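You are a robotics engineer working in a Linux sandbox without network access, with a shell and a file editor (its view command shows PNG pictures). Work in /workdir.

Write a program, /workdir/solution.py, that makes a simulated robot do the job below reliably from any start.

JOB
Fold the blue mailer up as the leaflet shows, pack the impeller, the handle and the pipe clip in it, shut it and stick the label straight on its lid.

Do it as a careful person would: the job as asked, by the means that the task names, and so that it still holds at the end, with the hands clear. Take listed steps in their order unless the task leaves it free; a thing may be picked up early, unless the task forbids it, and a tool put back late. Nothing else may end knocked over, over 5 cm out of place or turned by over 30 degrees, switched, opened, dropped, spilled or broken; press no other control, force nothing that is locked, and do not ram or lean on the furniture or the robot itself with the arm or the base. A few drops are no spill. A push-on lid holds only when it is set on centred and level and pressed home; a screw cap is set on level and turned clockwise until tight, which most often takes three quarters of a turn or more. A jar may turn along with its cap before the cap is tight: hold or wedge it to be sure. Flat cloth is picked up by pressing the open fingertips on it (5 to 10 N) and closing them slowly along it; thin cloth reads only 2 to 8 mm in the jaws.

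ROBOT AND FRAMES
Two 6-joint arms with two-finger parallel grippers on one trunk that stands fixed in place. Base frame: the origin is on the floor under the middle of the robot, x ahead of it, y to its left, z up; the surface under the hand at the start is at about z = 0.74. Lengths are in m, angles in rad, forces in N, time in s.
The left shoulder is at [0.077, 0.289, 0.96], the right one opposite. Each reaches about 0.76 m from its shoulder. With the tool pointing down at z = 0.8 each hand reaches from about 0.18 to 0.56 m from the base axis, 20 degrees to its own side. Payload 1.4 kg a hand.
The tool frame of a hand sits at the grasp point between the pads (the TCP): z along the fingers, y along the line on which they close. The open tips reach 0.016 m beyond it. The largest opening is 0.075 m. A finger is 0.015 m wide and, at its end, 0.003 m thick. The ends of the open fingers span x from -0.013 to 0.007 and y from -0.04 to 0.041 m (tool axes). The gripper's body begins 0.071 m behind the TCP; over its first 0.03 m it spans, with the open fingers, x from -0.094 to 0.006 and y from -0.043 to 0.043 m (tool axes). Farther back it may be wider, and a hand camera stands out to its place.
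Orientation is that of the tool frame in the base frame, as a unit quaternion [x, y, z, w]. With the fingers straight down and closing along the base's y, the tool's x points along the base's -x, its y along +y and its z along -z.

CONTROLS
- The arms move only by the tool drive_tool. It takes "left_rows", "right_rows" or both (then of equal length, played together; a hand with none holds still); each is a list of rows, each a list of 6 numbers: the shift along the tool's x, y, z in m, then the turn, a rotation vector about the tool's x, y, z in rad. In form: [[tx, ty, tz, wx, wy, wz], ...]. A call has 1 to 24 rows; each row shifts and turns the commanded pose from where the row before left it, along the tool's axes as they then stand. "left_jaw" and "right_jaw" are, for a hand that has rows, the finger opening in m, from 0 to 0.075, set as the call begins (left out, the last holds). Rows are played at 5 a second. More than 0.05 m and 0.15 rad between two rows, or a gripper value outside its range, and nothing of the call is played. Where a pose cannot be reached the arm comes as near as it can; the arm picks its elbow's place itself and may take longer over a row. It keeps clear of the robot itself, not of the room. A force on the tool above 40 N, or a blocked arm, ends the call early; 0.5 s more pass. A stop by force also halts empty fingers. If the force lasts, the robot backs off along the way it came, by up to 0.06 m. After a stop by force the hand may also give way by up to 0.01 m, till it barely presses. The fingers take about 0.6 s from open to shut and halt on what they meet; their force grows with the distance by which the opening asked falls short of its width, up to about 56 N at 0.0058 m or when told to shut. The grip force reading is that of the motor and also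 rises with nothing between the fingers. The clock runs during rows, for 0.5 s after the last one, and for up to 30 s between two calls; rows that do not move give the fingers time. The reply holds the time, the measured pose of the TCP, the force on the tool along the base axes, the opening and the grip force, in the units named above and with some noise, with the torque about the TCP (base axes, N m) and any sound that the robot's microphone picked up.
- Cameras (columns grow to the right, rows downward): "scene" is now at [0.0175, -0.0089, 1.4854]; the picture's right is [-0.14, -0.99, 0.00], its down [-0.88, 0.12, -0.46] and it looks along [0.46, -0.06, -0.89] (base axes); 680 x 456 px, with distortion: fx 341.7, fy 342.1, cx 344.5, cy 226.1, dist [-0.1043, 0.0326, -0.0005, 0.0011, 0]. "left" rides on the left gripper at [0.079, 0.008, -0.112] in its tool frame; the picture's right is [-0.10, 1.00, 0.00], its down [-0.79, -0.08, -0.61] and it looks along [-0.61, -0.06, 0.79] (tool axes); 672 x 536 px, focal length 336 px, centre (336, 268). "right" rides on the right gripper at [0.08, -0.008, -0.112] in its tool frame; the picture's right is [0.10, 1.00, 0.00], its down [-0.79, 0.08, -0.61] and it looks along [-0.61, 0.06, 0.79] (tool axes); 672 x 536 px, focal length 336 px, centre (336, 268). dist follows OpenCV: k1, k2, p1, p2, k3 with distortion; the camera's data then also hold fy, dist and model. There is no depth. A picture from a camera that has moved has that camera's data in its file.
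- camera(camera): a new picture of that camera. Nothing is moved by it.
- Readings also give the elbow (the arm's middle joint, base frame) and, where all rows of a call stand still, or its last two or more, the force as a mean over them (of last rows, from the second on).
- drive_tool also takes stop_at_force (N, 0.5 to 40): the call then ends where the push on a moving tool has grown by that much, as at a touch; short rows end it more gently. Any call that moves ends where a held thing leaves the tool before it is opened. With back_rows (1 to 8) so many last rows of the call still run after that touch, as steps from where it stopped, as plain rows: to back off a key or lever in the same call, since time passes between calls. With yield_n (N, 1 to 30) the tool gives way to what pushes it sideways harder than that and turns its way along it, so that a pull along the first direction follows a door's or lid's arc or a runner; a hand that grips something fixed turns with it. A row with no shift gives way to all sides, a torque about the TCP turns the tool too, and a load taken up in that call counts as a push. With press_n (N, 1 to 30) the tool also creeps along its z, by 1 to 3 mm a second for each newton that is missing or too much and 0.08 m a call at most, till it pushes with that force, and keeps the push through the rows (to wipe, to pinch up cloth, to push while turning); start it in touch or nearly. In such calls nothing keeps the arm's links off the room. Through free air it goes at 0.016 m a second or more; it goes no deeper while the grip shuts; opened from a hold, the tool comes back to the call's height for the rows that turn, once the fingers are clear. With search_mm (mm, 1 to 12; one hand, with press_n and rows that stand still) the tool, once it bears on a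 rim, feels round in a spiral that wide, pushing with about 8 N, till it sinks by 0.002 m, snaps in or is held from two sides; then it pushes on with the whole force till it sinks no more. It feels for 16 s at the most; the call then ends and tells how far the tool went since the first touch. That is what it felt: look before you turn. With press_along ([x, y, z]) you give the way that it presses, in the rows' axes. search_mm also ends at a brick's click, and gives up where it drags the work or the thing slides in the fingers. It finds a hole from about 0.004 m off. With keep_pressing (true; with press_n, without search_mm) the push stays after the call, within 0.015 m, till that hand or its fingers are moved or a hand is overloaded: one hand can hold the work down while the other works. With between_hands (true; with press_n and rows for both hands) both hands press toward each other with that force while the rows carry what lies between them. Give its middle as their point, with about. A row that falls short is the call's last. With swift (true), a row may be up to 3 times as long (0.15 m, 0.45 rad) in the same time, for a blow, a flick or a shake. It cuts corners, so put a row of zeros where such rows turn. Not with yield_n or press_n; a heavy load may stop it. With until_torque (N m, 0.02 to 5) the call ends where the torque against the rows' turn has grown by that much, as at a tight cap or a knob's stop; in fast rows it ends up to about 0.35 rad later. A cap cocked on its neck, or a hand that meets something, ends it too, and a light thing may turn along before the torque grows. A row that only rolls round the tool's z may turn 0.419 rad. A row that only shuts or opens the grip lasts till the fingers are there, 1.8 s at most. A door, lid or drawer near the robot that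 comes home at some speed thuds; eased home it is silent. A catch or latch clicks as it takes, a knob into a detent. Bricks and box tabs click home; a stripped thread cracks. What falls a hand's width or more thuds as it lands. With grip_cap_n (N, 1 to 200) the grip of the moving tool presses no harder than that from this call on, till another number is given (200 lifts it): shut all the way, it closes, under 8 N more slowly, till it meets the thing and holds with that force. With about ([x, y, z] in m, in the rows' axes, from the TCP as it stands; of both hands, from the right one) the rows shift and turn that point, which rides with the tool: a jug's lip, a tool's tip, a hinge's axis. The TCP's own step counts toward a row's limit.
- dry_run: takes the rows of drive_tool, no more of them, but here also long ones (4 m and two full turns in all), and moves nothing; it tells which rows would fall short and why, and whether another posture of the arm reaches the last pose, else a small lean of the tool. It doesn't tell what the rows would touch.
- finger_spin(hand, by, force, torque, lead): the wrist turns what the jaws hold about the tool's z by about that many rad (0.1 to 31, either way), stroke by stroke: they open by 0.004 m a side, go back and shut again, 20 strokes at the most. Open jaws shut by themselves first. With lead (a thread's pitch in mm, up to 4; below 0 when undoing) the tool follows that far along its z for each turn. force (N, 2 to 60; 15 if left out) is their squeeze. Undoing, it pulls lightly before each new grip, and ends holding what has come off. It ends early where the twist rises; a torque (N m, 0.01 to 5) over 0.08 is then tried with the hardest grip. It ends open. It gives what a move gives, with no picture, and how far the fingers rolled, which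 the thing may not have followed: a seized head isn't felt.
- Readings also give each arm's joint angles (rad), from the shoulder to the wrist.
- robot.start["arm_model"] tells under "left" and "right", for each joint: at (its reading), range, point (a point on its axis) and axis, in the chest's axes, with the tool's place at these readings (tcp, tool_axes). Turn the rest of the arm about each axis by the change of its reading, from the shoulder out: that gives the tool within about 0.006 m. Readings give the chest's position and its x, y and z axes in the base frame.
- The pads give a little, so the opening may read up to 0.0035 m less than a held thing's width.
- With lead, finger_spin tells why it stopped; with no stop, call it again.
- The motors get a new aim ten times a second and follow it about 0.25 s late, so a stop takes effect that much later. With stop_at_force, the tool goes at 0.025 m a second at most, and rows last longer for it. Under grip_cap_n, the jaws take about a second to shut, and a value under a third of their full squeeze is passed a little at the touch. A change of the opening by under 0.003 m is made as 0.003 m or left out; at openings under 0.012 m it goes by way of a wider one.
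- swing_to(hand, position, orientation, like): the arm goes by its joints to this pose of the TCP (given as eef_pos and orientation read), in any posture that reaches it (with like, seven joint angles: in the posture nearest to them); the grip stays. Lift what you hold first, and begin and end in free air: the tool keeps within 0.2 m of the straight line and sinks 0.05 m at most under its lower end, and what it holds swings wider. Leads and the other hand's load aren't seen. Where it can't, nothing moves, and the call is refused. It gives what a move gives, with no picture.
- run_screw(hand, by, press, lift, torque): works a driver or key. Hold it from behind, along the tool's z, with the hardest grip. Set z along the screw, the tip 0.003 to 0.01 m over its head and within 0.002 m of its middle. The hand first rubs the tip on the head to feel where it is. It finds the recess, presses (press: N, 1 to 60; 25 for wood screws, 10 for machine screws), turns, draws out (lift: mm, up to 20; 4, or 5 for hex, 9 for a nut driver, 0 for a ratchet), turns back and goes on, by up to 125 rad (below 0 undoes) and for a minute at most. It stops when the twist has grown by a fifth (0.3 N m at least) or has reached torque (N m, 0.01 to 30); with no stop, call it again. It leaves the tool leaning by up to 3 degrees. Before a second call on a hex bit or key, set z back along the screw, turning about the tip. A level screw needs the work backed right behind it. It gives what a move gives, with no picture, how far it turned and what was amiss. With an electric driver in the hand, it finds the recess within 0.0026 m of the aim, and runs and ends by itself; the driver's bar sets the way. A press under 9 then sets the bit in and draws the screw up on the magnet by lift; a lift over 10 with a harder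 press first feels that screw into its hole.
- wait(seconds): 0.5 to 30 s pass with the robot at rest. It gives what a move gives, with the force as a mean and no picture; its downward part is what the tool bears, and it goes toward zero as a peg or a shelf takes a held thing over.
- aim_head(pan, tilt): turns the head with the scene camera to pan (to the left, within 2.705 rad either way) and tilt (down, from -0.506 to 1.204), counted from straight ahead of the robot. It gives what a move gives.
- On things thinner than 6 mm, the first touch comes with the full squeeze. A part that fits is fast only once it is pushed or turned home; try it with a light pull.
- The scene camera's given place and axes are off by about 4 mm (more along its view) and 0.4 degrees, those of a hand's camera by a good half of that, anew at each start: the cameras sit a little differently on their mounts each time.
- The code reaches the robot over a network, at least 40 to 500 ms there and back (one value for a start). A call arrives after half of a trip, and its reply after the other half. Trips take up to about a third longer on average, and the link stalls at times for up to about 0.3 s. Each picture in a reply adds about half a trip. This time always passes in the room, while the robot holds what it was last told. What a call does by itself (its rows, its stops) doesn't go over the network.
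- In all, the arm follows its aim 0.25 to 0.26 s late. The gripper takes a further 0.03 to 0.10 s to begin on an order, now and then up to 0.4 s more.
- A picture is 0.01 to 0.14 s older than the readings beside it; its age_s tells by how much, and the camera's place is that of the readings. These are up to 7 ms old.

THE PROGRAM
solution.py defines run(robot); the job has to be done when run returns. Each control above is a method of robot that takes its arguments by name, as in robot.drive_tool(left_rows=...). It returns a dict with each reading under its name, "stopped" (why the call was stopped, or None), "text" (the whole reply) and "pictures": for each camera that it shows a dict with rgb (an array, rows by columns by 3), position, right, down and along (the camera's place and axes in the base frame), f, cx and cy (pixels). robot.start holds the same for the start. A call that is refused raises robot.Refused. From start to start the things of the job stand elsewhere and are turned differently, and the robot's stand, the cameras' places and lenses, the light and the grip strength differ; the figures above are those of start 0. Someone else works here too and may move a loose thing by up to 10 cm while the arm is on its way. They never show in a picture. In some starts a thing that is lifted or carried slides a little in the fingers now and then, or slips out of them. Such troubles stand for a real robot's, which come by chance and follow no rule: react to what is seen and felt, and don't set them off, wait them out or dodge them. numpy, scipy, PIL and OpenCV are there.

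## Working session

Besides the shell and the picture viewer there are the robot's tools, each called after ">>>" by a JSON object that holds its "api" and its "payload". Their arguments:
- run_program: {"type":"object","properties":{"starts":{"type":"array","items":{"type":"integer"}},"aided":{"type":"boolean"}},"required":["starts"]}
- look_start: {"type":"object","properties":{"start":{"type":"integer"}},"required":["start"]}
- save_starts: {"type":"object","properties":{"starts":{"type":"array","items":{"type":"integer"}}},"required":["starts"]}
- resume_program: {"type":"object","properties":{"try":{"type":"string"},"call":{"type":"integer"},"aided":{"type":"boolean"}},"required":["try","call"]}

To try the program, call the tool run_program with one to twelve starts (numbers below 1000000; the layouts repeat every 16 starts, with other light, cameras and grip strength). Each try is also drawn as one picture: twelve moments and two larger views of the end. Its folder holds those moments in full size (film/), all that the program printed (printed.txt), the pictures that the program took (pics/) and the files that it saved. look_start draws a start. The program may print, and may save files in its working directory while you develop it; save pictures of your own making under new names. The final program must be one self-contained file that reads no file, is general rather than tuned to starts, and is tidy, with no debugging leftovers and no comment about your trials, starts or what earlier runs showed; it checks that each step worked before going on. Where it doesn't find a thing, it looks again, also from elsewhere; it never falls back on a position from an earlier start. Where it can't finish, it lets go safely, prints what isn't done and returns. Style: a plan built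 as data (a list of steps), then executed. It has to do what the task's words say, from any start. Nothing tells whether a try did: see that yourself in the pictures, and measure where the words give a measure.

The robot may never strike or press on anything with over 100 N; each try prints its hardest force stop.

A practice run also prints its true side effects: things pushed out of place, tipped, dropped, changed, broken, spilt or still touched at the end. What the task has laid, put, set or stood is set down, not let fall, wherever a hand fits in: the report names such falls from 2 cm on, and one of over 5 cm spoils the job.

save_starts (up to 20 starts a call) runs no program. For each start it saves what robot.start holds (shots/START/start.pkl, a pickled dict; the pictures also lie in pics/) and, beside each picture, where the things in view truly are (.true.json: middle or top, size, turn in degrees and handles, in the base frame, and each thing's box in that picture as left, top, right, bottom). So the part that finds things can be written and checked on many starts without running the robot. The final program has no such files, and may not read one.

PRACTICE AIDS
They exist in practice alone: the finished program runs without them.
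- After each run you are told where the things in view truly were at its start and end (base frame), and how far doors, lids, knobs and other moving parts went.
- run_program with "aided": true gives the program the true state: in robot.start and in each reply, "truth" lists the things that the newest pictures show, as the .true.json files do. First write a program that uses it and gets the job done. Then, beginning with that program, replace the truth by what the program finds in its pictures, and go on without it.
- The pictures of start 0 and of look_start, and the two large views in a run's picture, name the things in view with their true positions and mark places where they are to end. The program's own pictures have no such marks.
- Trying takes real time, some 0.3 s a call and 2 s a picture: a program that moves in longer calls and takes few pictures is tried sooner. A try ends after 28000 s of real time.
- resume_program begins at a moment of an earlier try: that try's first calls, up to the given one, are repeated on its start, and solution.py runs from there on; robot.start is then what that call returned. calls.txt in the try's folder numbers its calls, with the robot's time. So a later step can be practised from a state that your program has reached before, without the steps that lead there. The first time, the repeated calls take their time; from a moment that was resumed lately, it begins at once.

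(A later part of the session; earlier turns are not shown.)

```bash
cd /workdir; cmp solution.py dev/clean_112.py && echo same; wc -l solution.py; ls src src/x; cat src/i_label.py
```

```text
same
2652 solution.py
src:
a_geom.py
b_arm.py
c_model.py
d_track.py
d_xfind.py
e_rig.py
f_fold.py
g_parts.py
g_shove.py
h_shut.py
i_label.py
j_plan.py
lg.sh
log.txt
mk.py
mock.py
rect.py
sh.py
strip.py
x
z_dev.py

src/x:
all.py
com.py
l1.py
l2.py
l3.py
look.py
p1.py
p2.py
s1.py
t.py
x1.py
x2.py
x3.py
x4.py
x5.py
x6.py
x7.py
x8.py


# ---------------------------------------------------------------- the label

LIP = 30.3
LABEL_HOME = pose(np.array([-42.5, -17, LID_TOP]) * MM)
FAR_EDGE = np.array([LABEL_LONG * MM, 0, 0])


class Pinch:
    """The right hand's hold on a front corner of the label: which corner, and how the hand comes to it."""

    def __init__(self, corner, skew, flip, rise):
        self.corner, self.rise, self.last_rise = corner, rise, rise
        self.reach = min(18, 24 * cos(rise))
        self.jaw = min(75, 2 * (self.reach * sin(rise) + 15) / cos(rise))
        self.on_lip = pose((-self.reach * MM, corner * 42 * MM, 0), about("z", skew) @ about("y", 90) @ about("z", 90 * flip))

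    def place(self, label, rise, back=0):
        """The fingertips' pose with the label's lip bent up by rise degrees."""
        return label @ pose((LIP * MM, 0, 0), about("y", rise)) @ self.on_lip @ pose((0, 0, -back * MM))

    def lookout(self, label):
        """A pose over the pinch from which the hand's camera sees the whole label."""
        axes = self.place(label, self.rise)[:3, :3]
        return pose(carry(label, FAR_EDGE / 2) + axes @ (0.005, 0.085 * np.sign(axes[2, 1]), -0.06), axes)

    def peel(self, label):
        """The way that prises the corner up and draws the label off sideways."""
        hinge = np.array([0, self.corner * 30 * MM, 0])
        return [self.place(label @ pose(np.array([0, -self.corner * inward, up]) * MM)
                           @ pivot(hinge, (self.corner * roll * DEG, 0, 0)), self.rise)
                for inward, up, roll in ((0, 2, 20), (6, 20, 20), (15, 45, 10), (20, 80, 0))]

    def hull(self, tip):
        """Corners round the held label, however it droops."""
        lip = tip @ inverse(self.on_lip)
        corners = np.c_[oblong(-LIP - 5, LABEL_LONG - LIP + 5, LABEL_WIDE / 2 + 8), np.zeros(4)] * MM
        return np.vstack([carry(lip @ pose(axes=about("y", bend)), corners) for bend in (-25, 25)])

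    def lay(self, home, slope, rise, up=0):
        """The fingertips' pose with the label's far edge at its place, and the label sloping up from it."""
        return self.place(raised(home, up) @ pivot(FAR_EDGE, (0, slope * DEG, 0)), rise - slope)


def plan_pinch(rig, home):
    """The pinch, and the lip's rise on the lid, that leave the right arm most room at both ends."""
    label, options = rig.label.pose, []
    for corner, skew, flip in product((1, -1), (0, -15, 15, -30, 30, -45), (-1, 1)):
        ends = [[], []]
        for rise in (30, 45, 60):
            pinch = Pinch(corner, skew, flip, rise)
            path = [pinch.place(label, rise, 25), pinch.place(label, rise), *pinch.peel(label)]
            room = rig.room("right", path, pinch.jaw, partial(to_feeder, rig))[-1]
            ends[0].append((min(room, 0.012) - rise * 1e-4, rise, pinch))
            path = [pinch.lay(home, rise, rise, 40), pinch.lay(home, 16, rise), pinch.lay(home, 16, rise) @ pose((0, 0, -0.045))]
            ends[1].append((min(rig.room("right", path, 14)[-1], 0.012) - rise * 1e-4, rise))
        (first, _, pinch), (second, rise) = max(ends[0]), max(ends[1])
        options.append((min(first, second) - abs(skew) * 5e-5 - 0.001 * (corner < 0), len(options), pinch, rise))
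    room, _, pinch, rise = max(options)
    if room < -0.012:
        raise Trouble("the right hand can't reach the label")
    rig.show(f"pinch {room*1e3:.1f} corner {pinch.corner} rise {pinch.rise} {rise} z {pinch.on_lip[:3,2]*10} x {pinch.on_lip[:3,0]*10}")
    pinch.last_rise = rise
    return pinch


def on_feeder(rig, hand, doubt, least):
    """Whether the hand's camera shows the least share of the label's edge, about so many mm from where it was last seen."""
    found, share = fit_sheet(rig.picture(hand), rig.label.pose, LABEL, (doubt, doubt, 0.8 * doubt, 1.5, 1.5, 1 + doubt / 6))
    rig.show(f"  label {share:.2f} {(inverse(rig.label.pose)@found)[:3,3]*1e3} {turn_of(inverse(rig.label.pose)@found)/DEG}")
    if share > least:
        rig.label.pose = found
    return share > least


def see_label(rig, hand, doubt):
    if not any(on_feeder(rig, hand, doubt * factor, least) for factor, least in ((1, 0.78), (1.8, 0.78), (1, 0.65))):
        raise Trouble("the label isn't where it was")
    return rig.label.pose


def label_miss(rig, hand, slope):
    """How the label's far edge lies off its place on the lid, as a level move in the base frame or None, and its slope."""
    view = rig.picture(hand)
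    rig.mailer.fit(view)
    meant = rig.mailer.frame @ LABEL_HOME @ pose(FAR_EDGE)
    tilted = meant @ pose(axes=about("y", slope))
    found, share = fit_sheet(view, tilted, oblong(-LABEL_LONG, 0, LABEL_WIDE / 2), (7, 7, 2, 4, 1 + slope / 5, 4))
    across = found[:3, 1]
    level = pose((*found[:2, 3], meant[2, 3]), turn(UP * np.arctan2(-across[0], across[1])))
    rig.show(f"  miss {share:.2f} {(inverse(meant)@found)[:3,3]*1e3} {turn_of(inverse(meant)@level)[2]/DEG:.1f} {turn_of(inverse(meant)@found)/DEG} {rig.lab()}")
    return level @ inverse(meant) if share > 0.4 else None, -np.arcsin(found[2, 0]) / DEG


def take_label(rig):
    """Pinch a corner of the label's lip and peel the label off its feeder."""
    hand, arm = "right", rig.arms["right"]
    if rig.pinch or "lid" in rig.mailer.laden:
        return
    step_back(rig)
    fetch(rig)
    find_label(rig)
    pinch, label = plan_pinch(rig, rig.mailer.frame @ LABEL_HOME), rig.label.pose
    is_free = rig.room(hand, [pinch.lookout(label)], pinch.jaw, partial(to_feeder, rig))[-1] > -0.004
    rig.show(f"lookout {is_free}")
    rig.travel(hand, pinch.lookout(label) if is_free else pinch.peel(label)[-1], jaw=pinch.jaw)
    label = see_label(rig, hand, 12)
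    rig.move(hand, [raised(pinch.place(label, pinch.rise, 25), 25), pinch.place(label, pinch.rise, 25)], step=12, settle=1)
    label = see_label(rig, hand, 4)
    rig.move(hand, pinch.place(label, pinch.rise), step=6, settle=4)
    rig.call("camera", camera=hand); rig.show(f"at {carry(inverse(label),arm.tip[:3,3])*1e3} meant {carry(inverse(label),arm.goal[:3,3])*1e3}")
    if np.linalg.norm((arm.tip - arm.goal)[:3, 3]) > 5 * MM:
        raise Trouble("the fingers don't get to the label's lip")
    rig.move(hand, arm.goal, jaw=0, rest=6)
    rig.call("camera", camera=hand); rig.show(f"shut {carry(inverse(label),arm.tip[:3,3])*1e3} {rig.lab()}", hand)
    if arm.jaw > 2.5 * MM:
        raise Trouble("the fingers have shut on more than the label")
    for target, pull in zip(pinch.peel(label), (3, 3, 1, 0)):
        rig.move(hand, target, step=4, swing=4, force=pull * UP, loaded=True)
        rig.call("camera", camera=hand); rig.show(f"peel {(arm.tip-target)[:3,3]*1e3} {rig.lab()}", hand)
        if (target - arm.tip)[2, 3] > 11 * MM:
            raise Trouble("the label doesn't come off its feeder")
    if on_feeder(rig, hand, 5, 0.65):
        raise Trouble("the label has stayed on its feeder")
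    rig.pinch = pinch


def lay_label(rig):
    """Set the label's far edge on the lid, trim its place under the other hand's camera, and lay it down."""
    hand, other, arm, pinch = "right", "left", rig.arms["right"], rig.pinch

    def watch():
        before = rig.mailer.frame
        for camera in (other, hand):
            rig.look(camera, pinch.hull(arm.tip))
        rig.show(f"  watch {off_by(before, rig.mailer.frame)} {rig.odd}")
        if np.any(np.greater(off_by(before, rig.mailer.frame), (15, 6))):
            raise Trouble("the mailer has been moved")

    if not pinch:
        return
    rise = pinch.last_rise
    rig.travel(hand, pinch.lay(rig.mailer.frame @ LABEL_HOME, rise + 12, rise, 45), loaded=True)
    rig.travel(other, rig.at(48, 64, LID_TOP + 150, aim(other, 95, 25)), jaw=0)
    watch()
    home = rig.mailer.frame @ LABEL_HOME
    rig.move(hand, [pinch.lay(home, rise + 12, rise, 8), pinch.lay(home, 30, rise, 2)], step=10, settle=1, loaded=True)
    watch()
    rig.move(other, rig.at(24, 28, LID_TOP + 60, aim(other, 95, 25)))
    for _ in range(4):
        miss, _ = label_miss(rig, other, 28)
        if miss is None or np.all(np.less(off_by(miss @ home, home), (2, 1))):
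            break
        home = inverse(miss) @ pose((arm.tip - arm.goal)[:3, 3] * (1, 1, 0)) @ home
        rig.move(hand, pinch.lay(home, 30, rise, 2), step=4, swing=2, settle=2, loaded=True)
    rig.move(hand, [pinch.lay(home, slope, rise) for slope in (23, 16)], step=3, settle=1, loaded=True)
    rig.show("low")
    hold(rig, other, 28, -20 + pinch.corner * 25, (95, 25, 0), 12, LID_TOP, over=30)
    rig.pinch = None
    rig.mailer.laden.add("lid")
    rig.move(hand, pose(arm.tip[:3, 3], arm.goal[:3, :3]), jaw=12, rest=4)
    rig.move(hand, [arm.goal @ pose((0, 0, -back * MM)) for back in (15, 45)], step=4, force=[-3 * arm.goal[:3, 2], (0, 0, 0)])
    rig.call("camera", camera=hand); rig.show(f"out {rig.lab()}", hand, other)
    let_go(rig, other, 60)
    park(rig, other)
    park(rig, hand)


def press_label(rig):
    """Dab the label down all over with the open fingertips, from the far edge to the lip, and the lid with it."""
    hand = "left"

    def inspect():
        rig.travel(hand, rig.at(0, 15, LID_TOP + 70, aim(hand, 95, 25)), jaw=75)
        rig.mailer.shaken(3, 1.5)
        miss, slope = label_miss(rig, hand, 0)
        if miss is None:
            raise Trouble("the label doesn't show on the lid")
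        return inverse(rig.mailer.frame) @ miss @ rig.mailer.frame @ LABEL_HOME, slope

    def dab(x, y, up):
        return rig.mailer.frame @ label @ pose(np.array([x, y, up]) * MM, aim(hand, 30, 20))

    rig.check_place()
    label, slope = inspect()
    for spots in (list(product((76, 45, 15), (20, 0, -20))), [(15, 10)], [(30, 10)]):
        rig.move(hand, dab(*spots[0], 50), jaw=38, settle=1)
        rig.mailer.fit(rig.picture(hand))
        for x, y in spots:
            rig.move(hand, dab(x, y, 14), step=12, settle=1)
            rig.move(hand, [dab(x, y, 2), dab(x, y, 0), dab(x, y, 0)], step=4, force=np.outer((0, 4, 8), -UP), rest=4)
            rig.move(hand, [dab(x, y, up) for up in (0, 0, 0, 3, 14)], step=4, force=np.outer((5, 2, 0, 0, 0), -UP))
            rig.call("camera", camera=hand); rig.show(f"dab", hand)
        rig.move(hand, dab(x, y, 45))
        label, slope = inspect()
        if slope < 0.5:
            break
    park(rig, hand)
    if np.any(np.greater(off_by(label, LABEL_HOME), (15, 5))):
        raise Trouble("the label doesn't lie straight on the lid")
    if slope > 3:
        raise Trouble("the lid doesn't stay down")
```

```bash
cd /workdir/src; cat mk.py; cat mock.py | head -120; cat x/all.py; cat lg.sh; ls /workdir; ls /workdir/tries 2>/dev/null | tail -30
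```

```text
#!/usr/bin/env python3
"mk.py exp.py [run:start:call[:step] ...]: build a dev solution (FULL=1: with the debug pictures), optionally resuming; mk.py clean: the final program"
import sys,glob,zlib,base64,pickle,os,py_compile
os.chdir('/workdir/src'); sys.path.insert(0,'.'); from strip import source
if sys.argv[1]=='clean':
    open('../solution.py','w').write(source('clean')); py_compile.compile('../solution.py',doraise=True); sys.exit()
s=source('full' if os.environ.get('FULL') else 'lean')+open('z_dev.py').read()+open('x/com.py').read()+open(sys.argv[1]).read()
r=[]
for a in sys.argv[2:]:
    n,st,call,*k=a.split(':'); d=f'../runs/{int(n):03d}_start{st}'; b=open(f'{d}/ck{call}.pkl','rb').read(); r.append((base64.b64encode(zlib.compress(b)),int(k[0]) if k else None))
    print('resume',os.path.basename(d),pickle.loads(b)[1]['rig']['n'],'step',pickle.loads(b)[0])
open('../solution.py','w').write(s+f'\nRESUME={r!r}\n'); py_compile.compile('../solution.py',doraise=True)
"kinematic stand-in for the robot: catches exceptions, unreachable poses and keep-clear hits. usage: mock.py start"
import sys,os,pickle,json,glob,io,contextlib
sys.path[:0]=['/workdir','/workdir/dev']; os.chdir('/workdir/dev'); import geo
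os.makedirs('/tmp/mock',exist_ok=True); os.chdir('/tmp/mock')
import solution as S, numpy as np
S.MOCK=True
import g2; os.chdir('/tmp/mock')
S.fit_sheet=lambda v,p,o,s:(p,float(v.name=="left" or M0.jaw["right"]>0.005))
def _reloc(t,*a):
    if t.x[:2].any(): return 1
    m=M0.rig.truth['blue mailer']; t.x[:3]=*m['centre'][:2],((m['yaw']+270)%360-180)*S.DEG; return 1
S.Tracker.relocate=_reloc; S.Tracker.agreement=lambda t,v:1
S.Tracker.update=lambda t,v:(np.arange(200),np.ones(200,bool))
def _search(t,v,c,r,least=0):
    if t.pose is None: T=M0.rig.truth[t.name]; lab=t.name=='label'; t.pose=S.pose(T['centre'],S.about('z',T['yaw']+90*lab))@S.pose((-0.0455*lab,0,0))
    t.score=1; M0.was[t.name]=S.on_table(t); return True
S.Thing.search=_search
_sd=S.set_down
def set_down(rig,end):
    part=rig.parts[rig.last]; part.pose=end@S.inverse(M0.at)@M0.was[part.name]; _sd(rig,end)
S.set_down=set_down
S.Tracker.surprise=lambda t,v:(-1,0,0)
S.Tracker.find=lambda t,v,n,lo,hi:(t.expect(n,t.angle(n),0.5),99)[1]
class Mock:
    class Refused(Exception): pass
    def __init__(s,n):
        s.start=pickle.load(open(f'/workdir/shots/{n}/start.pkl','rb')); t={}
        for f in glob.glob(f'/workdir/shots/{n}/pics/*.true.json'):
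            j=json.load(open(f)); t.update({x['name']:x for x in(j if isinstance(j,list) else j['things'])})
        s.start['truth']=list(t.values()); s.said=set()
        s.X={h:S.inverse(S.Arm(h,s.start).chain(S.Arm(h,s.start).q)[0])@S.View(h,s.start['pictures'][h]).told for h in S.HANDS}
    def attach(s,rig):
        s.rig=rig; rig.seed=False; s.q={h:a.q for h,a in rig.arms.items()}; s.jaw={h:a.jaw for h,a in rig.arms.items()}
        cm=S.Arm.commands
        def commands(arm,path,forces,*x):
            q=arm.wanted; out=cm(arm,path,forces,*x); o=rig.arms[S.OTHER[arm.hand]]; B=geo.full(o.hand,o.goal,o.wanted,o.jaw)
            for M,qc in list(zip(path,out))[::2]+[(path[-1],out[-1])]:
                C=geo.full(arm.hand,arm.chain(qc)[0]@S.TIP,qc,arm.jaw); Bc=geo.full(o.hand,o.chain(o.sent)[0]@S.TIP,o.sent,o.jaw)
                q=arm.solve(M,q); M0=M; M=arm.chain(q+arm.offset)[0]@S.TIP; bent=np.linalg.norm(S.turn_of(M0[:3,:3].T@M[:3,:3]))/S.DEG; A=geo.full(arm.hand,M,q,arm.jaw); l=geo.hand(arm.hand,arm.jaw)[1]; n=len(l)
                fr=rig.mailer.poses; hc=g2.handclear(arm.hand,M,s.jaw[arm.hand] if s.nj is None else s.nj,fr); hc.pop('plate'); hc.pop('table'); hc.update({'L'+k:d.min() for k,d in g2.pd(fr,A[n:]).items()})
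                for k,v,lim in(*[(k,v,0.003) for k,v in hc.items()],('cplate',geo.plate(C[:n,:3]).min(),0.010),('clink',(geo.plate(C[n:,:3])-C[n:,3]).min(),0.018),('carm',geo.armarm(C[::2],Bc[::2]),0.015),('plate',geo.plate(A[:n,:3]).min(),0.008),('arm',geo.armarm(A[::2],B[::2]),0.015),('feeder',(S.to_feeder(rig,A[:,:3])-A[:,3]).min() if rig.label.pose is not None and rig.step!='take_label' else 1,0.012),('table',A[:n][l>1,2].min()-0.74,0.008),('bent',-bent/1000,-0.001)):
                    if v<lim: s.warn(rig,arm.hand,k,v,M)
            return out
        S.Arm.commands=commands; mv=S.Rig.move
        def move(r,h,*a,**k):
            s.nj=k['jaw']/1000 if k.get('jaw') is not None else None; return mv(r,h,*a,**k)
        S.Rig.move=move
    nj=None; W={}; was={}
    def warn(s,rig,h,k,v,M):
        key=(rig.stage,h,k); p=S.carry(S.inverse(rig.mailer.frame),M[:3,3])*1e3; w=s.W.setdefault(key,[9,None,rig.n,rig.n]); w[3]=rig.n
        if v<w[0]: w[:2]=v,p
    def reply(s):
        r=dict(stopped=None,text='',t=0)
        for h,a in s.rig.arms.items():
            q=np.zeros(7); q[S.JOINTS]=s.q[h]; r.update({h+'_joint angles':q,h+'_eef_pos':a.chain(s.q[h])[0][:3,3],h+'_force':[0,0,0],h+'_gripper_width':0.009 if abs(s.jaw[h]-0.007)<1e-6 else max(s.jaw[h],0.002),h+'_grasp_force':33})
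        return r
    def drive_tool(s,**k):
        for h in S.HANDS:
            if h+'_rows' in k:
                R=np.array(k[h+'_rows']); assert len(R)<=24 and np.linalg.norm(R[:,:3],axis=1).max()<0.05 and np.linalg.norm(R[:,3:],axis=1).max()<0.15
                s.q[h]=s.rig.arms[h].wanted; s.jaw[h]=k.get(h+'_jaw',s.jaw[h])
        if k.get('grip_cap_n')==32: s.jaw['left' if 'left_jaw' in k else 'right']=0.0086
        if k.get('grip_cap_n')==22:
            s.at=s.rig.arms['left'].goal; s.jaw['left']=S.HANDLING[s.rig.last].width/1e3
        r=s.reply()
        if abs(k.get('left_jaw',0)-0.013)<1e-9 or abs(k.get('right_jaw',0)-0.013)<1e-9: r['text']='heard: click, click'
        return r
    def swing_to(s,**k): return s.reply()
    def wait(s,seconds): return s.reply()
    def aim_head(s,pan,tilt): return s.reply()
    def camera(s,camera):
        p=dict(s.start['pictures'][camera]); p['rgb']=p['rgb']*0+120
        if camera in S.HANDS:
            M=s.rig.arms[camera].chain(s.q[camera])[0]@s.X[camera]; p.update(position=M[:3,3],right=M[:3,0],down=M[:3,1],along=M[:3,2])
        return dict(stopped=None,text='',pictures={camera:p})
o=io.StringIO()
M0=Mock(int(sys.argv[1]))
with contextlib.redirect_stdout(o): S.run(M0)
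for l in o.getvalue().split('\n'):
    if l.startswith(('EXC','stroke')) or len(sys.argv)>2: print(l)
    elif l.startswith('=='):
        k=int(l.split()[1]); w=[f"{h[0]}:{n} {v[0]*1e3:.0f}@{v[2]}-{v[3]}({v[1][0]:.0f},{v[1][1]:.0f},{v[1][2]:.0f})" for (st,h,n),v in Mock.W.items() if st==k and(len(sys.argv)<2 or os.environ.get('ALL') or n in('cplate','clink','carm','plate','arm','bent','table','feeder'))]
        if w or os.environ.get('V'): print(l.split(' t=')[0][:50],*w)
DEV=PLAN
#!/bin/bash
# lg.sh run start from to : part of a log, without the slide's rows
sed -n "/^== ${3:-0} /,/^== ${4:-999} /p" /workdir/runs/$(printf %03d $1)_start$2/log.txt | grep -v '^    [0-9]' | grep -v "^  !! [0-9]* \[.stops so far[^,]*,[^,]*N.\]$" | cut -c1-${W:-190}
__pycache__
dev
pics
runs
shots
solution.py
src
start0
```

```bash
cd /workdir; cat /tmp/straight.py; cat /tmp/endm.py; cat /tmp/lp.py; cat src/x/com.py; cat src/z_dev.py; cat src/x/l3.py
```

```text
import sys,glob,re,json,cv2,numpy as np
from PIL import Image
run=int(sys.argv[1]); tiles=[]
for d in sorted(glob.glob(f'/workdir/runs/{run:03d}_start*')):
    f=sorted(glob.glob(d+'/pics/*_left.png'),key=lambda f:int(re.findall(r'\d+',f)[-1]))[-1]
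    j=json.load(open(f[:-4]+'.json')); rgb=np.array(Image.open(f).convert('RGB'))
    P=np.array(j['position']); R=np.c_[j['right'],j['down'],j['along']]
    def chart(c,yaw,n=440,s=0.0005):
        u,v=np.meshgrid((n/2-np.arange(n))*s,(n/2-np.arange(n))*s,indexing='ij')
        p=np.dstack([c[0]+u*np.cos(yaw)-v*np.sin(yaw),c[1]+u*np.sin(yaw)+v*np.cos(yaw),u*0+0.8095])
        l=(p-P)@R; px=(l[...,:2]/l[...,2:]*j['f']+[j['cx'],j['cy']]).astype(np.float32)
        return cv2.remap(rgb,px,None,cv2.INTER_LINEAR)
    c=np.array([0.385,0.03]); im=chart(c,0,900).astype(float); blue=((im[...,2]-im[...,0])/(im[...,2]+im[...,0]+20)>0.25).astype(np.uint8)
    k=max(cv2.findContours(blue,cv2.RETR_EXTERNAL,cv2.CHAIN_APPROX_NONE)[0],key=cv2.contourArea); (x,y),wh,a=cv2.minAreaRect(k)
    c=c+np.array([450-y,450-x])*0.0005; yaw=np.radians((-a)%90)
    im=chart(c,yaw); f=im.astype(float); tint=(f[...,2]-f[...,0])/(f[...,2]+f[...,0]+20)
    w=(tint<0.12).astype(np.uint8); w=cv2.morphologyEx(w,cv2.MORPH_OPEN,np.ones((7,7),np.uint8)); n,lab=cv2.connectedComponents(w); m=(lab==lab[220,250]).astype(np.uint8)
    ys,xs=np.nonzero(m); cols=np.arange(xs.min()+25,xs.max()-25); top=np.array([np.nonzero(m[:,q])[0][0] for q in cols]); a1=np.polyfit(cols,top,1)
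    cols2=np.arange(90,350); b=tint>0.25; top2=np.array([np.nonzero(b[:,q])[0][0] if b[:,q].any() else np.nan for q in cols2]); ok=np.isfinite(top2); a2=np.polyfit(cols2[ok],top2[ok],1)
    print(d[-3:],'label against back edge %.1f deg, gap to back edge %.0f mm'%(np.degrees(np.arctan(a1[0])-np.arctan(a2[0])),(np.polyval(a1,250)-np.polyval(a2,250))/2))
    tiles.append(cv2.resize(im,(330,330)))
while len(tiles)%4: tiles.append(tiles[0]*0)
Image.fromarray(np.vstack([np.hstack(tiles[i:i+4]) for i in range(0,len(tiles),4)])).save('/tmp/m.png')
import sys,glob,re,json
from PIL import Image,ImageDraw
run=int(sys.argv[1]); ds=sorted(glob.glob(f'/workdir/runs/{run:03d}_start*'))
W,H=336,268
im=Image.new('RGB',(W*4,H*((len(ds)+3)//4))); im2=im.copy()
for i,d in enumerate(ds):
    fs=sorted(glob.glob(d+'/pics/*_left.png'),key=lambda f:int(re.findall(r'\d+',f)[-1]))
    a=Image.open(fs[-1]).resize((W,H),Image.LANCZOS); ImageDraw.Draw(a).text((4,4),d.split('start')[1],fill='red'); im.paste(a,(W*(i%4),H*(i//4)))
    fl=sorted(glob.glob(d+'/film/*.png')); 
    # the last film frame in which the box is open with the parts
    import numpy as np,cv2
    best=None
    for f in sorted(glob.glob(d+'/pics/*_left.png'),key=lambda f:int(re.findall(r'\d+',f)[-1])):
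        rgb=np.array(Image.open(f).convert('RGB')); h,s,v=cv2.split(cv2.cvtColor(rgb,cv2.COLOR_RGB2HSV))
        y=((h>20)&(h<33)&(s>150)&(v>60))[:330].sum(); o=((h>3)&(h<16)&(s>150)&(v>50))[:330].sum(); b=((h>100)&(h<120)&(s>120))[:330].sum()
        if y>600 and o>600 and b>30000: best=f
    if best:
        a=Image.open(best).resize((W,H),Image.LANCZOS); ImageDraw.Draw(a).text((4,4),d.split('start')[1]+' '+best.split('/')[-1],fill='red'); im2.paste(a,(W*(i%4),H*(i//4)))
im.save('/tmp/m.png'); im2.save('/tmp/m2.png')
import sys,pickle,os; os.chdir('/tmp'); sys.path.insert(0,'/workdir'); import solution as S, numpy as np, cv2
run,st=sys.argv[1].split(':'); ims=[]
for n in sys.argv[2:]:
    c,pic,state,fresh=pickle.load(open(f'/workdir/runs/{int(run):03d}_start{st}/look{int(n):03d}.pkl','rb'))
    im=np.ascontiguousarray(np.asarray(pic['rgb'])[...,::-1]); im=cv2.copyMakeBorder(im,0,536-im.shape[0],0,680-im.shape[1],0); ims.append(im)
while len(ims)%2: ims.append(ims[0]*0)
cv2.imwrite('/tmp/m.png',np.vstack([np.hstack(ims[k:k+2]) for k in range(0,len(ims),2)]))

DevRig.hts=lambda s:' '.join(f"{n}{(s.truth.get('blue mailer'+(' '+k if k else ''),{}).get('centre',[0,0,0.74])[2]-0.74)*1e3:.0f}" for n,k in(('li','left inner wall'),('lo','left outer wall'),('b',''),('ro','right outer wall'),('ri','right inner wall')))
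# ---- dev harness
import pickle, traceback, zlib, base64, time
import builtins
LOG=open('log.txt','w')
def print(*a):
    builtins.print(*a,file=LOG,flush=True)
    if MOCK or str(a[0]).startswith(('EXC','END')): builtins.print(*a)
MOCK=False
np.set_printoptions(precision=1, suppress=True, linewidth=200)
TN={'front wall':'front','back wall':'back','lid':'lid','tuck flap':'tuck'}
for _s in HANDS: TN.update({f'{_s} outer wall':f'{_s} outer',f'{_s} wall top':f'{_s} top',f'{_s} inner wall':f'{_s} inner',f'{_s} front ear':f'{_s} front ear',f'{_s} back ear':f'{_s} back ear',f'{_s} lid wing':f'{_s} wing'})
def short(n): return ''.join(w[0] for w in n.split()) if ' ' in n else n
class DevRig(Rig):
    seed=False; clicks=0
    def __init__(s,robot):
        super().__init__(robot); s.truth={}; s.n=0; s.t=0; s.fresh={}; s.note(robot.start)
    def note(s,r):
        s.t=r.get('t',s.t)
        if r.get('truth'): s.fresh={}
        for t in r.get('truth',[]):
            s.truth[t['name']]=t
            if t['name'][12:] in TN and 'now' in t: s.fresh[TN[t['name'][12:]]]=t['now']
        T={t['name']:t for t in r.get('truth',[])}
        if T and 'blue mailer' not in T and 'blue mailer lid' in T and abs(T['blue mailer lid'].get('now',0)-90)<5 and 'blue mailer front wall' in T:
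            c,f=(np.array(T['blue mailer '+n]['centre']) for n in('lid','front wall')); s.truth['blue mailer']=dict(centre=c,yaw=round(np.arctan2(*(c-f)[1::-1])/DEG)-90,tilt=0)
        x=[l for l in r['text'].split('\n') if l and not l.startswith(('left_','right_','chest','head','t:','taken')) and 'joints allow' not in l and 'stops so far' not in l]
        if x or r['stopped']: print('  !!',s.n,str(x)[:170])
    def call(s,control,**a):
        r=super().call(control,**a); s.n+=1; s.note(r)
        if control=='camera': s.pic=r['pictures'][a['camera']]
        return r
    def state(rig): return dict(arms={h:rig.arms[h].__dict__ for h in HANDS},mailer={n:v for n,v in rig.mailer.__dict__.items() if n!='arms'},things={t.name:t.pose for t in (*rig.parts.values(),rig.label)},pinch=getattr(rig,'pinch',None) and rig.pinch.__dict__,rig={n:v for n,v in rig.__dict__.items() if n not in('robot','pic','arms','mailer','parts','label','pinch')})
    def reseed(s,pos=False):
        m=s.truth['blue mailer']; k=s.mailer
        d=np.r_[m['centre'][:2],(m['yaw']+90)*DEG]-k.x[:3]
        if pos or np.abs(d[:2]).max()>0.012 or abs(d[2])>3*DEG: k.x[:3]+=d; k.shaken(4,1.5)
        for n,a in s.fresh.items(): k.expect(n,a,1.5)
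    def picture(s,c,*h):
        if s.seed: s.reseed()
        v=super().picture(c,*h); s.view=None
        pickle.dump((c,s.pic,s.state(),s.fresh),open(f'look{s.n:03d}.pkl','wb'))
        return v
    def look(s,c,*h):
        n=s.n+1
        try: super().look(c,*h)
        finally:
            j,a,k,m=s.odd
            if j>0.012 or a<0.87 or k<0.55*m: print(f'  look{n} {c} {k}/{m} jump {j*1e3:.0f} agree {a:.2f}')
    def measure(s,name,likely,*a):
        r=super().measure(name,likely,*a); s.show(f"  measure {name} likely {likely:.0f} -> {'None' if r is None else '%.1f+-%.1f'%(r,s.mailer.doubt(name))} true {s.fresh.get(name,'?')}"); return r
    def show(s,tag,*hs):
        o=f'{tag} #{s.n} '
        for h in hs: o+=f"{h[0]}:{s.where(h)} F{np.round(s.arms[h].force@s.mailer.frame[:3,:3]).astype(int)} j{s.arms[h].jaw*1000:.1f}/{getattr(s.arms[h],'squeeze',0):.0f} "
        m=s.truth.get('blue mailer')
        b=m and (round(m['centre'][0]*500),round(m['centre'][1]*500),m['yaw'],m['tilt'],*np.round(s.mailer.x[:2]*300))
        if m and b!=s.__dict__.get('lastbox'): s.lastbox=b; o+=f"box({m['centre'][0]*1000:.0f},{m['centre'][1]*1000:.0f},{m['yaw']+90:.0f}{',t%d'%m['tilt'] if m['tilt'] else ''}) "+f"e({s.mailer.x[0]*1e3-m['centre'][0]*1e3:.0f},{s.mailer.x[1]*1e3-m['centre'][1]*1e3:.0f},{s.mailer.x[2]/DEG-m['yaw']-90:.0f}) "
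        said=s.__dict__.setdefault('said',{}); new={n:a for n,a in sorted(s.fresh.items()) if abs(a-said.get(n,0))>1.5}; said.update(new)
        o+=' '.join(f'{short(n)}={a:.0f}' for n,a in new.items())
        print(o)
def restore(st,robot=None):
    rig=DevRig.__new__(DevRig); rig.robot=robot
    rig.arms={h:Arm.__new__(Arm) for h in HANDS}; rig.mailer=Tracker.__new__(Tracker)
    for h in HANDS: rig.arms[h].__dict__.update(st['arms'][h]); rig.arms[h].limits[2,0]=STRAIGHT_ELBOW
    rig.taken_from=rig.pinch=None; rig.mailer.holder=None; rig.mailer.laden={'base'} if st['rig'].get('stage',0)>34 else set(); rig.mailer.settled=set(st['rig'].get('locked',()))|{n for n in CREASES if 'ear' in n and st['mailer']['x'][ANGLE[n]]>80*DEG}; rig.home=(*st['mailer']['x'][:2],st['mailer']['x'][2]/DEG); rig.mailer.__dict__.update(st['mailer'],arms=rig.arms); rig.parts,rig.label=make_parts(),make_label(); rig.__dict__.update(st['rig'])
    for t in (*rig.parts.values(),rig.label): t.pose=st.get('things',{}).get(t.name)
    if st.get('pinch'): rig.pinch=Pinch.__new__(Pinch); rig.pinch.__dict__.update(st['pinch'])
    rig.mailer.seen_at={h:v if type(v) is tuple else (v,rig.arms[h].load) for h,v in rig.mailer.seen_at.items()}; return rig
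class Stop(BaseException): pass
def stop(rig): raise Stop
def run(robot):
    global recover
    k0=0
    if RESUME:
        opts=[(*pickle.loads(zlib.decompress(base64.b64decode(b))),k) for b,k in RESUME]
        k0,st,k=min(opts,key=lambda o:abs(o[1]['rig']['t']-robot.start['t'])); rig=restore(st,robot); k0=k0 if k is None else k
    else: rig=DevRig(robot)
    if type(robot).__name__=='Mock': robot.attach(rig)
    skip=[k0]; rig.stage=k0
    def wrap(k,f):
        def step(rig,*a):
            if k<skip[0]: return
            skip[0]=0; rig.stage=k; rig.step=f.__name__
            print('==',k,f.__name__,*[x for x in a if len(str(x))<12],f'@{rig.n} t={rig.t:.0f}',*[f'{h[0]}-res {(m.sent-m.q-m.load)*1e3}' for h,m in rig.arms.items() if np.abs(m.sent-m.q-m.load).max()>0.042])
            pickle.dump((k,rig.state()),open(f'ck{rig.n}.pkl','wb'))
            try: f(rig,*a)
            except Trouble as e:
                print('EXC',k,f'@{rig.n}',str(e)[:110],[f.name for f in traceback.extract_tb(e.__traceback__)][1:4]); raise
        return step
    count=iter(range(999)); plan=[(aim,[(wrap(next(count),f),*a) for f,*a in steps]) for aim,steps in DEV]
    try: carry_out(rig,plan)
    except Stop: pass
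    except Exception as e: print('EXC',repr(e),[(f.name,f.lineno) for f in traceback.extract_tb(e.__traceback__)][1:])
    print('END',rig.stage,rig.n)
def upto(name,nth=0,extra=()):
    "PLAN cut before the nth step of that name"
    out=[]
    for aim,steps in PLAN:
        for i,(f,*a) in enumerate(steps):
            if f.__name__==name:
                if nth==0: return out+[(aim,steps[:i]+list(extra)+[(stop,)])]
                nth-=1
        out.append((aim,steps))
def _lab(s):
    if 'label' not in s.truth: return ''
    t=s.truth['label']; m=s.truth['blue mailer']; p=carry(inverse(pose((*m['centre'][:2],TABLE),about('z',m['yaw']+90))),np.array(t['centre']))*1e3
    return f"L{p.round()} yaw{t['yaw']-m['yaw']:.0f} t{t['tilt']} z{t.get('foot_top_z')} f{s.truth.get('label feeder',{}).get('centre')}"
DevRig.lab=_lab
def _part(s,p):
    p=s.parts[p] if type(p) is str else p; s.last=p.name
    if p.name not in s.truth: return ''
    t=s.truth[p.name]; c=np.array(t['centre']); m=s.truth['blue mailer']; b=carry(inverse(pose((*m['centre'][:2],TABLE),about('z',m['yaw']+90))),c)*1e3
    return f"T{(b if abs(b[1])<100 else c*1e3).round()} y{t['yaw']:.0f} t{t['tilt']} "+(f"e{(p.pose[:2,3]-c[:2])*1e3}" if p.pose is not None else '')
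DevRig.part=_part
def pre(rig):
    for h in HANDS: park(rig,h)
    for n in ('lid','tuck','left wing','right wing'): rig.mailer.expect(n,91,0.5)
    v=rig.picture('scene'); rig.mailer.update(v)
    t=rig.truth['label']; L=pose(t['centre'],about('z',t['yaw']+90))@pose((-0.0455,0,0))
    if not rig.label.search(v,(0.42,-0.38),(0.25,0.22)): rig.label.pose=L
    print('label',rig.label.score,(inverse(L)@rig.label.pose)[:3,3]*1e3,turn_of(inverse(L)@rig.label.pose)/DEG)
DEV=[(stop,)]*40+[(pre,),(shove,0.42,0.0,30,[(0,0,LID_TOP)],9),(take_label,),(lay_label,),(press_label,),(stop,)]
```

```bash
cd /workdir; for d in runs/1{04,05,06,07,08,09,10,11}_start*; do [ -f $d/log.txt ] && echo "$d $(( $(echo $d | sed 's/.*start//') % 16 )) $(grep -h '^pinch' $d/log.txt | head -1 | cut -c1-90) | $(grep -h '^peel' $d/log.txt | tail -1 | grep -o 'yaw.*z' )| $(grep -h 'miss' $d/log.txt | head -1 | cut -c1-50)"; done | sort -k2 -n | cut -c6-
```

```text
111_start161 1 pinched #227 l:[ 58.   68.5 131.4] F[-4  1  0] j2.3/53 box(320,19,2) e(16,2,-0) lbe=-11 lw | yaw-43 t44 z|   miss 0.95 [ 7.9 -0.9  2.1] -0.6 [-0.2 27.6 -0.7]
111_start162 2 pinched #248 l:[ 54.8  68.6 132.7] F[-5 -1  0] j2.3/57 box(316,29,-2) e(6,0,1) lbe=-14 lw= | yaw-38 t67 z|   miss 1.02 [5.  1.7 2.7] 0.6 [ 0.2 27.7  0.7] L[ 
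110_start147 3 pinched #215 l:[ 59.3  68.7 135.6] F[0 1 0] j2.2/56 box(336,10,-2) e(-8,-1,1) lbe=-13 lw=2 | yaw14 t44 z|   miss 0.97 [4.8 1.5 2.2] -0.3 [-1.9 26.4 -0.8] L[
111_start163 3 pinched #267 l:[ 63.7  67.4 134.9] F[-4  1 -1] j2.3/56 lbe=-8 lw=2 | yaw1 t8 z| 
110_start148 4 pinched #224 l:[ 65.8  68.4 134.7] F[-3  1  1] j2.4/52 lbe=-7 lw=3 | yaw-35 t45 z|   miss 1.00 [5.1 1.1 2.7] -1.1 [-0.  28.7 -1.2] L[
111_start164 4 pinched #227 l:[ 68.2  67.5 134.8] F[-3  1  1] j2.3/52 box(330,24,1) e(1,-2,0) lbe=-1 lw=2 | yaw-35 t54 z|   miss 0.98 [4.6 1.9 2.2] -0.3 [-0.3 28.3 -0.3] L[
111_start165 5 pinched #231 l:[ 65.3  68.4 140.9] F[0 1 0] j2.1/52 lbe=-8 lw=2 | yaw0 t43 z|   miss 1.00 [ 7.4 -2.9  4.7] 0.6 [-0.3 28.4  0.6] 
110_start150 6 pinched #187 l:[ 56.9  68.2 137.3] F[3 0 0] j2.3/60 box(327,12,-3) e(1,2,1) lbe=-17 lw=2 | yaw-69 t43 z|   miss 0.98 [5.5 0.9 2.6] 0.7 [ 0.  25.   0.8] L[ 
111_start166 6 pinched #214 l:[ 65.8  67.8 135. ] F[3 0 0] j2.2/60 box(321,15,-2) e(6,2,1) lbe=-8 lw=2 | yaw-69 t44 z|   miss 1.00 [ 3.9 -0.3  1.8] 0.8 [ 0.7 26.5  1. ] 
111_start167 7 pinched #249 l:[ 62.8  68.3 134.6] F[-5  1 -1] j2.2/56 box(319,18,-1) e(11,-3,0) lbe=-4 lw | yaw-15 t43 z|   miss 1.00 [ 5.6 -2.4  1.6] -1.5 [-0.1 30.3 -1.6]
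111_start168 8 pinched #242 l:[ 59.1  68.6 133.3] F[1 1 3] j2.2/59 box(330,15,1) e(-1,-8,-1) lbe=-13 lw=2 | yaw-8 t66 z|   miss 0.97 [11.7 -1.8  0.6] 0.6 [-0.5 25.   0.5] 
111_start169 9 pinched #213 l:[ 59.5  68.2 134.3] F[0 1 4] j2.2/51 lbe=-11 lw=2 | yaw-54 t44 z|   miss 0.94 [8.2 3.6 1.4] 0.1 [-0.1 23.2  0.1] L[ 
111_start170 10 pinched #234 l:[ 67.4  67.3 137.5] F[2 0 0] j2.2/60 box(330,13,-2) e(-4,2,1) lbe=-8 lw=3 | yaw4 t43 z|   miss 1.00 [ 5.9 -2.8  3.4] -3.9 [-0.3 28.  -4.1]
111_start173 13 pinched #291 l:[ 62.   67.3 136. ] F[-3  0 -1] j2.2/58 box(330,16,1) e(-2,1,1) lbe=-12 lw= | yaw-26 t43 z|   miss 0.98 [ 4.9 -2.6  1.6] -0.9 [-0.2 25.8 -1. ]
110_start143 15 pinched #341 l:[ 47.4  68.4 134.1] F[ 3 -1  0] j2.4/54 box(312,42,-2) e(6,3,1) lbe=-24 lw= | yaw-19 t10 z|   miss 0.66 [-3.4 -3.7  2.6] -6.2 [-0.7 32.7 -6.7]
111_start175 15 pinched #366 l:[ 64.5  67.5 134.6] F[ 4 -1  0] j2.2/58 box(316,45,-1) e(11,3,1) lbe=-8 lw= | yaw-20 t11 z|   miss 0.26 [13.1  0.7 -6.8] -1.7 [ 1.4 27.  -1.4]
```

```bash
cd /workdir; ls runs | tail -60 | tr '\n' ' '; cat src/j_plan.py
```

```text
100_start135 101_start129 102_start133 103_start136 103_start137 103_start138 103_start139 103_start140 103_start141 103_start142 103_start143 103_start144 103_start145 103_start146 103_start147 104_start147 105_start140 106_start140 107_start140 108_start140 109_start137 109_start139 109_start140 109_start141 109_start143 109_start146 109_start147 109_start148 109_start149 109_start150 109_start151 109_start160 110_start143 110_start147 110_start148 110_start150 111_start161 111_start162 111_start163 111_start164 111_start165 111_start166 111_start167 111_start168 111_start169 111_start170 111_start173 111_start175 112_start201 112_start202 112_start203 112_start204 112_start205 112_start206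 112_start207 112_start208 112_start209 112_start210 112_start211 112_start212 

# ---------------------------------------------------------------- the plan

def find_mailer(rig):
    """Search the flat blank all over the table."""
    grid = np.arange(0.22, 0.66, 0.06), np.arange(-0.32, 0.2, 0.06), range(0, 360, 30)
    for pan in (0, -0.25, 0.25):
        rig.call("aim_head", pan=pan, tilt=1.08)
        fit = rig.mailer.relocate(rig.picture("scene"), *grid)
        if fit > 0.85 and rig.mailer.update(rig.picture("scene"))[1].sum() > 100:
            return
    raise Trouble("the mailer is nowhere to be seen")


def find_label(rig):
    """Look for the label with the head's camera, then with the right hand's from several places."""
    if rig.label.search(rig.picture("scene"), (0.38, -0.38), 0.23):
        return
    for x, y in ((0.36, -0.42), (0.36, -0.28), (0.26, -0.36)):
        rig.travel("right", pose((x, y, 0.98), aim("right", 0, 0)), jaw=75)
        if rig.label.search(rig.picture("right"), (x + 0.1, y), (0.2, 0.16)):
            return park(rig, "right")
    raise Trouble("the label is nowhere to be seen")


def look_round(rig):
    for hand in HANDS:
        park(rig, hand)
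    find_mailer(rig)
    find_label(rig)
    for part in rig.parts.values():
        find_part(rig, part)
    rig.show(f"found {rig.label.score:.2f} {[round(float(p.score),2) for p in rig.parts.values()]}")


def step_back(rig):
    for hand in HANDS:
        park(rig, hand)
    rig.look("scene")
    rig.show("back")


def left_of_feeder(rig, least, gap):
    """The nearest y, from least on, that is a gap left of the feeder."""
    corners = np.c_[oblong(OVERHANG, OVERHANG + 120, 60), np.zeros(4)] * MM
    return max(least, carry(rig.label.pose, corners)[:, 1].max() + gap)


def lay_out(rig):
    """Square the flat blank to the robot, near enough for both hands."""
    if rig.mailer.angle("back") < 12:
        shove(rig, 0.325, left_of_feeder(rig, 0.02, 0.26), 0)


def move_on(rig):
    """Make room in front of the blank."""
    if rig.mailer.angle("front") < 40:
        shove(rig, 0.42, left_of_feeder(rig, 0.075, 0.26), 0, (14, 4))


def fetch(rig):
    """Bring the mailer back if it has strayed from its place: by a wall, if one stands free."""
    if rig.home is None or rig.is_home(28, 9):
        return
    if rig.mailer.angle("front") < 40 or rig.mailer.angle("lid") > 30:
        return shove(rig, *rig.home, (18, 6))
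    hand = "left" if rig.mailer.x[1] + rig.home[1] > 0.2 else "right"
    take, leave = (grip_wall, let_wall_go) if rig.mailer.angle("tuck") > 35 else (hold_front, let_front_go)
    park(rig, OTHER[hand])
    rig.travel(hand, rig.spot(hand, -70, 150, 170, 80, 15, 10), jaw=40)
    take(rig, hand)
    carry_box(rig, hand, *rig.home)
    leave(rig, hand)
    park(rig, hand)


def make_way(rig):
    """Make room for the right hand between the blank and the feeder."""
    carry_box(rig, "left", 0.41, min(0.23, left_of_feeder(rig, 0.2, 0.385)))


def turn_to_shut(rig):
    """Turn the box so that both hands reach its lid, clear of the feeder."""
    carry_box(rig, "right", 0.395, left_of_feeder(rig, 0.02, 0.28), 30)


PLAN = [
    ("finding the things", [(look_round,)]),
    *[(f"putting the {name} aside", [(clear_away, name)]) for name in HANDLING],
    ("raising the back wall", [
        (step_back,), (lay_out,), (prise_wing, "left"), (lift_back, "left"), (raise_back, "left")]),
    ("flattening the lid's wing", [(flatten_wing, "left")]),
    ("folding the left side wall", [
        (step_back,), (move_on,), (raise_front, "right"), (hold_front, "right"), (right_back, "left"),
        (fold_ear, "left", "back"), (fold_ear, "left", "front"), (lift_wall, "left", 137, 18), (right_back, "left"),
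        (right_front, "right"), (curl_wall, "left"), (wipe_wall, "left"), (lock_wall, "left")]),
    ("folding the right side wall", [
        (hold_wall, "left"), (let_front_go, "right"), (make_way,),
        (fold_ear, "right", "back"), (fold_ear, "right", "front"), (lift_wall, "right", 90, 15),
        (curl_wall, "right"), (wipe_wall, "right"), (lock_wall, "right")]),
    ("setting the box ready", [
        (let_wall_go, "right"), (park, "right"), (hold_wall, "left"), (carry_box, "left", 0.425, 0.06),
        (let_wall_go, "left"), (step_back,)]),
    *[(f"packing the {name}", [(pack, name)]) for name in HANDLING],
    ("folding the tuck flap and the right wing", [
        (fetch,), (grip_wall, "left"), (fold_tuck, "right"), (fold_wing, "right"), (let_wall_go, "left")]),
    ("folding the left wing", [
        (grip_wall, "right"), (fold_wing, "left"), (park, "left"), (turn_to_shut,), (let_wall_go, "right")]),
    ("shutting the lid", [(pin_box, "right"), (shut_lid, "left"), (unpin_box, "right")]),
    ("laying the label on the lid", [(take_label,), (lay_label,)]),
    ("pressing the label down", [(press_label,)]),
]
TRIES = 4


# ---------------------------------------------------------------- carrying it out

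def withdraw(rig, hand):
    """Put back the part that a hand holds, open it and draw it out the way its fingers point."""
    arm = rig.arms[hand]
    if hand == "left" and rig.taken_from is not None and arm.jaw > 5 * MM:
        height = max(90, (arm.tip[2, 3] - TABLE) / MM)
        rig.move(hand, [pose((*place[:2, 3], TABLE + height * MM), place[:3, :3]) for place in (arm.tip, rig.taken_from)])
        set_down(rig, rig.taken_from)
    if arm.tip[2, 3] < 1.0 and not (hand == "right" and rig.pinch):
        rig.move(hand, arm.tip, jaw=np.clip(arm.jaw / MM + 10, 25, 75), grip_cap_n=200, rest=4)
        rig.move(hand, arm.goal @ pose((0, 0, -0.07)), step=10)
        rig.move(hand, pose((*arm.goal[:2, 3], max(0.97, arm.goal[2, 3])), arm.goal[:3, :3]))


def stand_clear(rig):
    """Let go safely and take both hands out of the way, the one that holds the mailer last."""
    hands = sorted(HANDS, key=lambda hand: hand == rig.mailer.holder)
    rig.mailer.ride(None)
    for action, hand in product((withdraw, park), hands):
        with suppress(Trouble):
            action(rig, hand)
    rig.taken_from = None


def take_stock(rig):
    """See afresh where the mailer is and how its panels stand."""
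    mailer = rig.mailer
    for name in CREASES:
        if name not in mailer.settled:
            mailer.expect(name, settles(mailer.angle(name)) if mailer.angle(name) > 100 else mailer.angle(name), 6)
    rig.find_again()
    for hand in rig.free_hands if mailer.angle("back") > 12 else ():
        with suppress(Trouble):
            rig.travel(hand, rig.spot(hand, -20, 170, 215, 80, 5, -15), jaw=75)
            rig.look(hand)
            park(rig, hand)
    rig.show("stock "+" ".join(f"{short(n)}{mailer.angle(n):.0f}/{rig.fresh.get(n,'?')}" for n in CREASES))


def carry_out(rig, plan):
    """Do the stages in turn. After a trouble, let go, look and take the stage up again."""
    for done, (purpose, steps) in enumerate(plan):
        for attempt in range(TRIES):
            try:
                if attempt and done:
                    take_stock(rig)
                    fetch(rig)
                for step, *arguments in steps:
                    step(rig, *arguments)
                break
            except Trouble as trouble:
                print(f"Trouble in {purpose}: {trouble}.")
                stand_clear(rig)
        else:
            return print("Not done: " + "; ".join(purpose for purpose, _ in plan[done:]) + ".")
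    print("The mailer is folded, packed, shut and labelled.")
```

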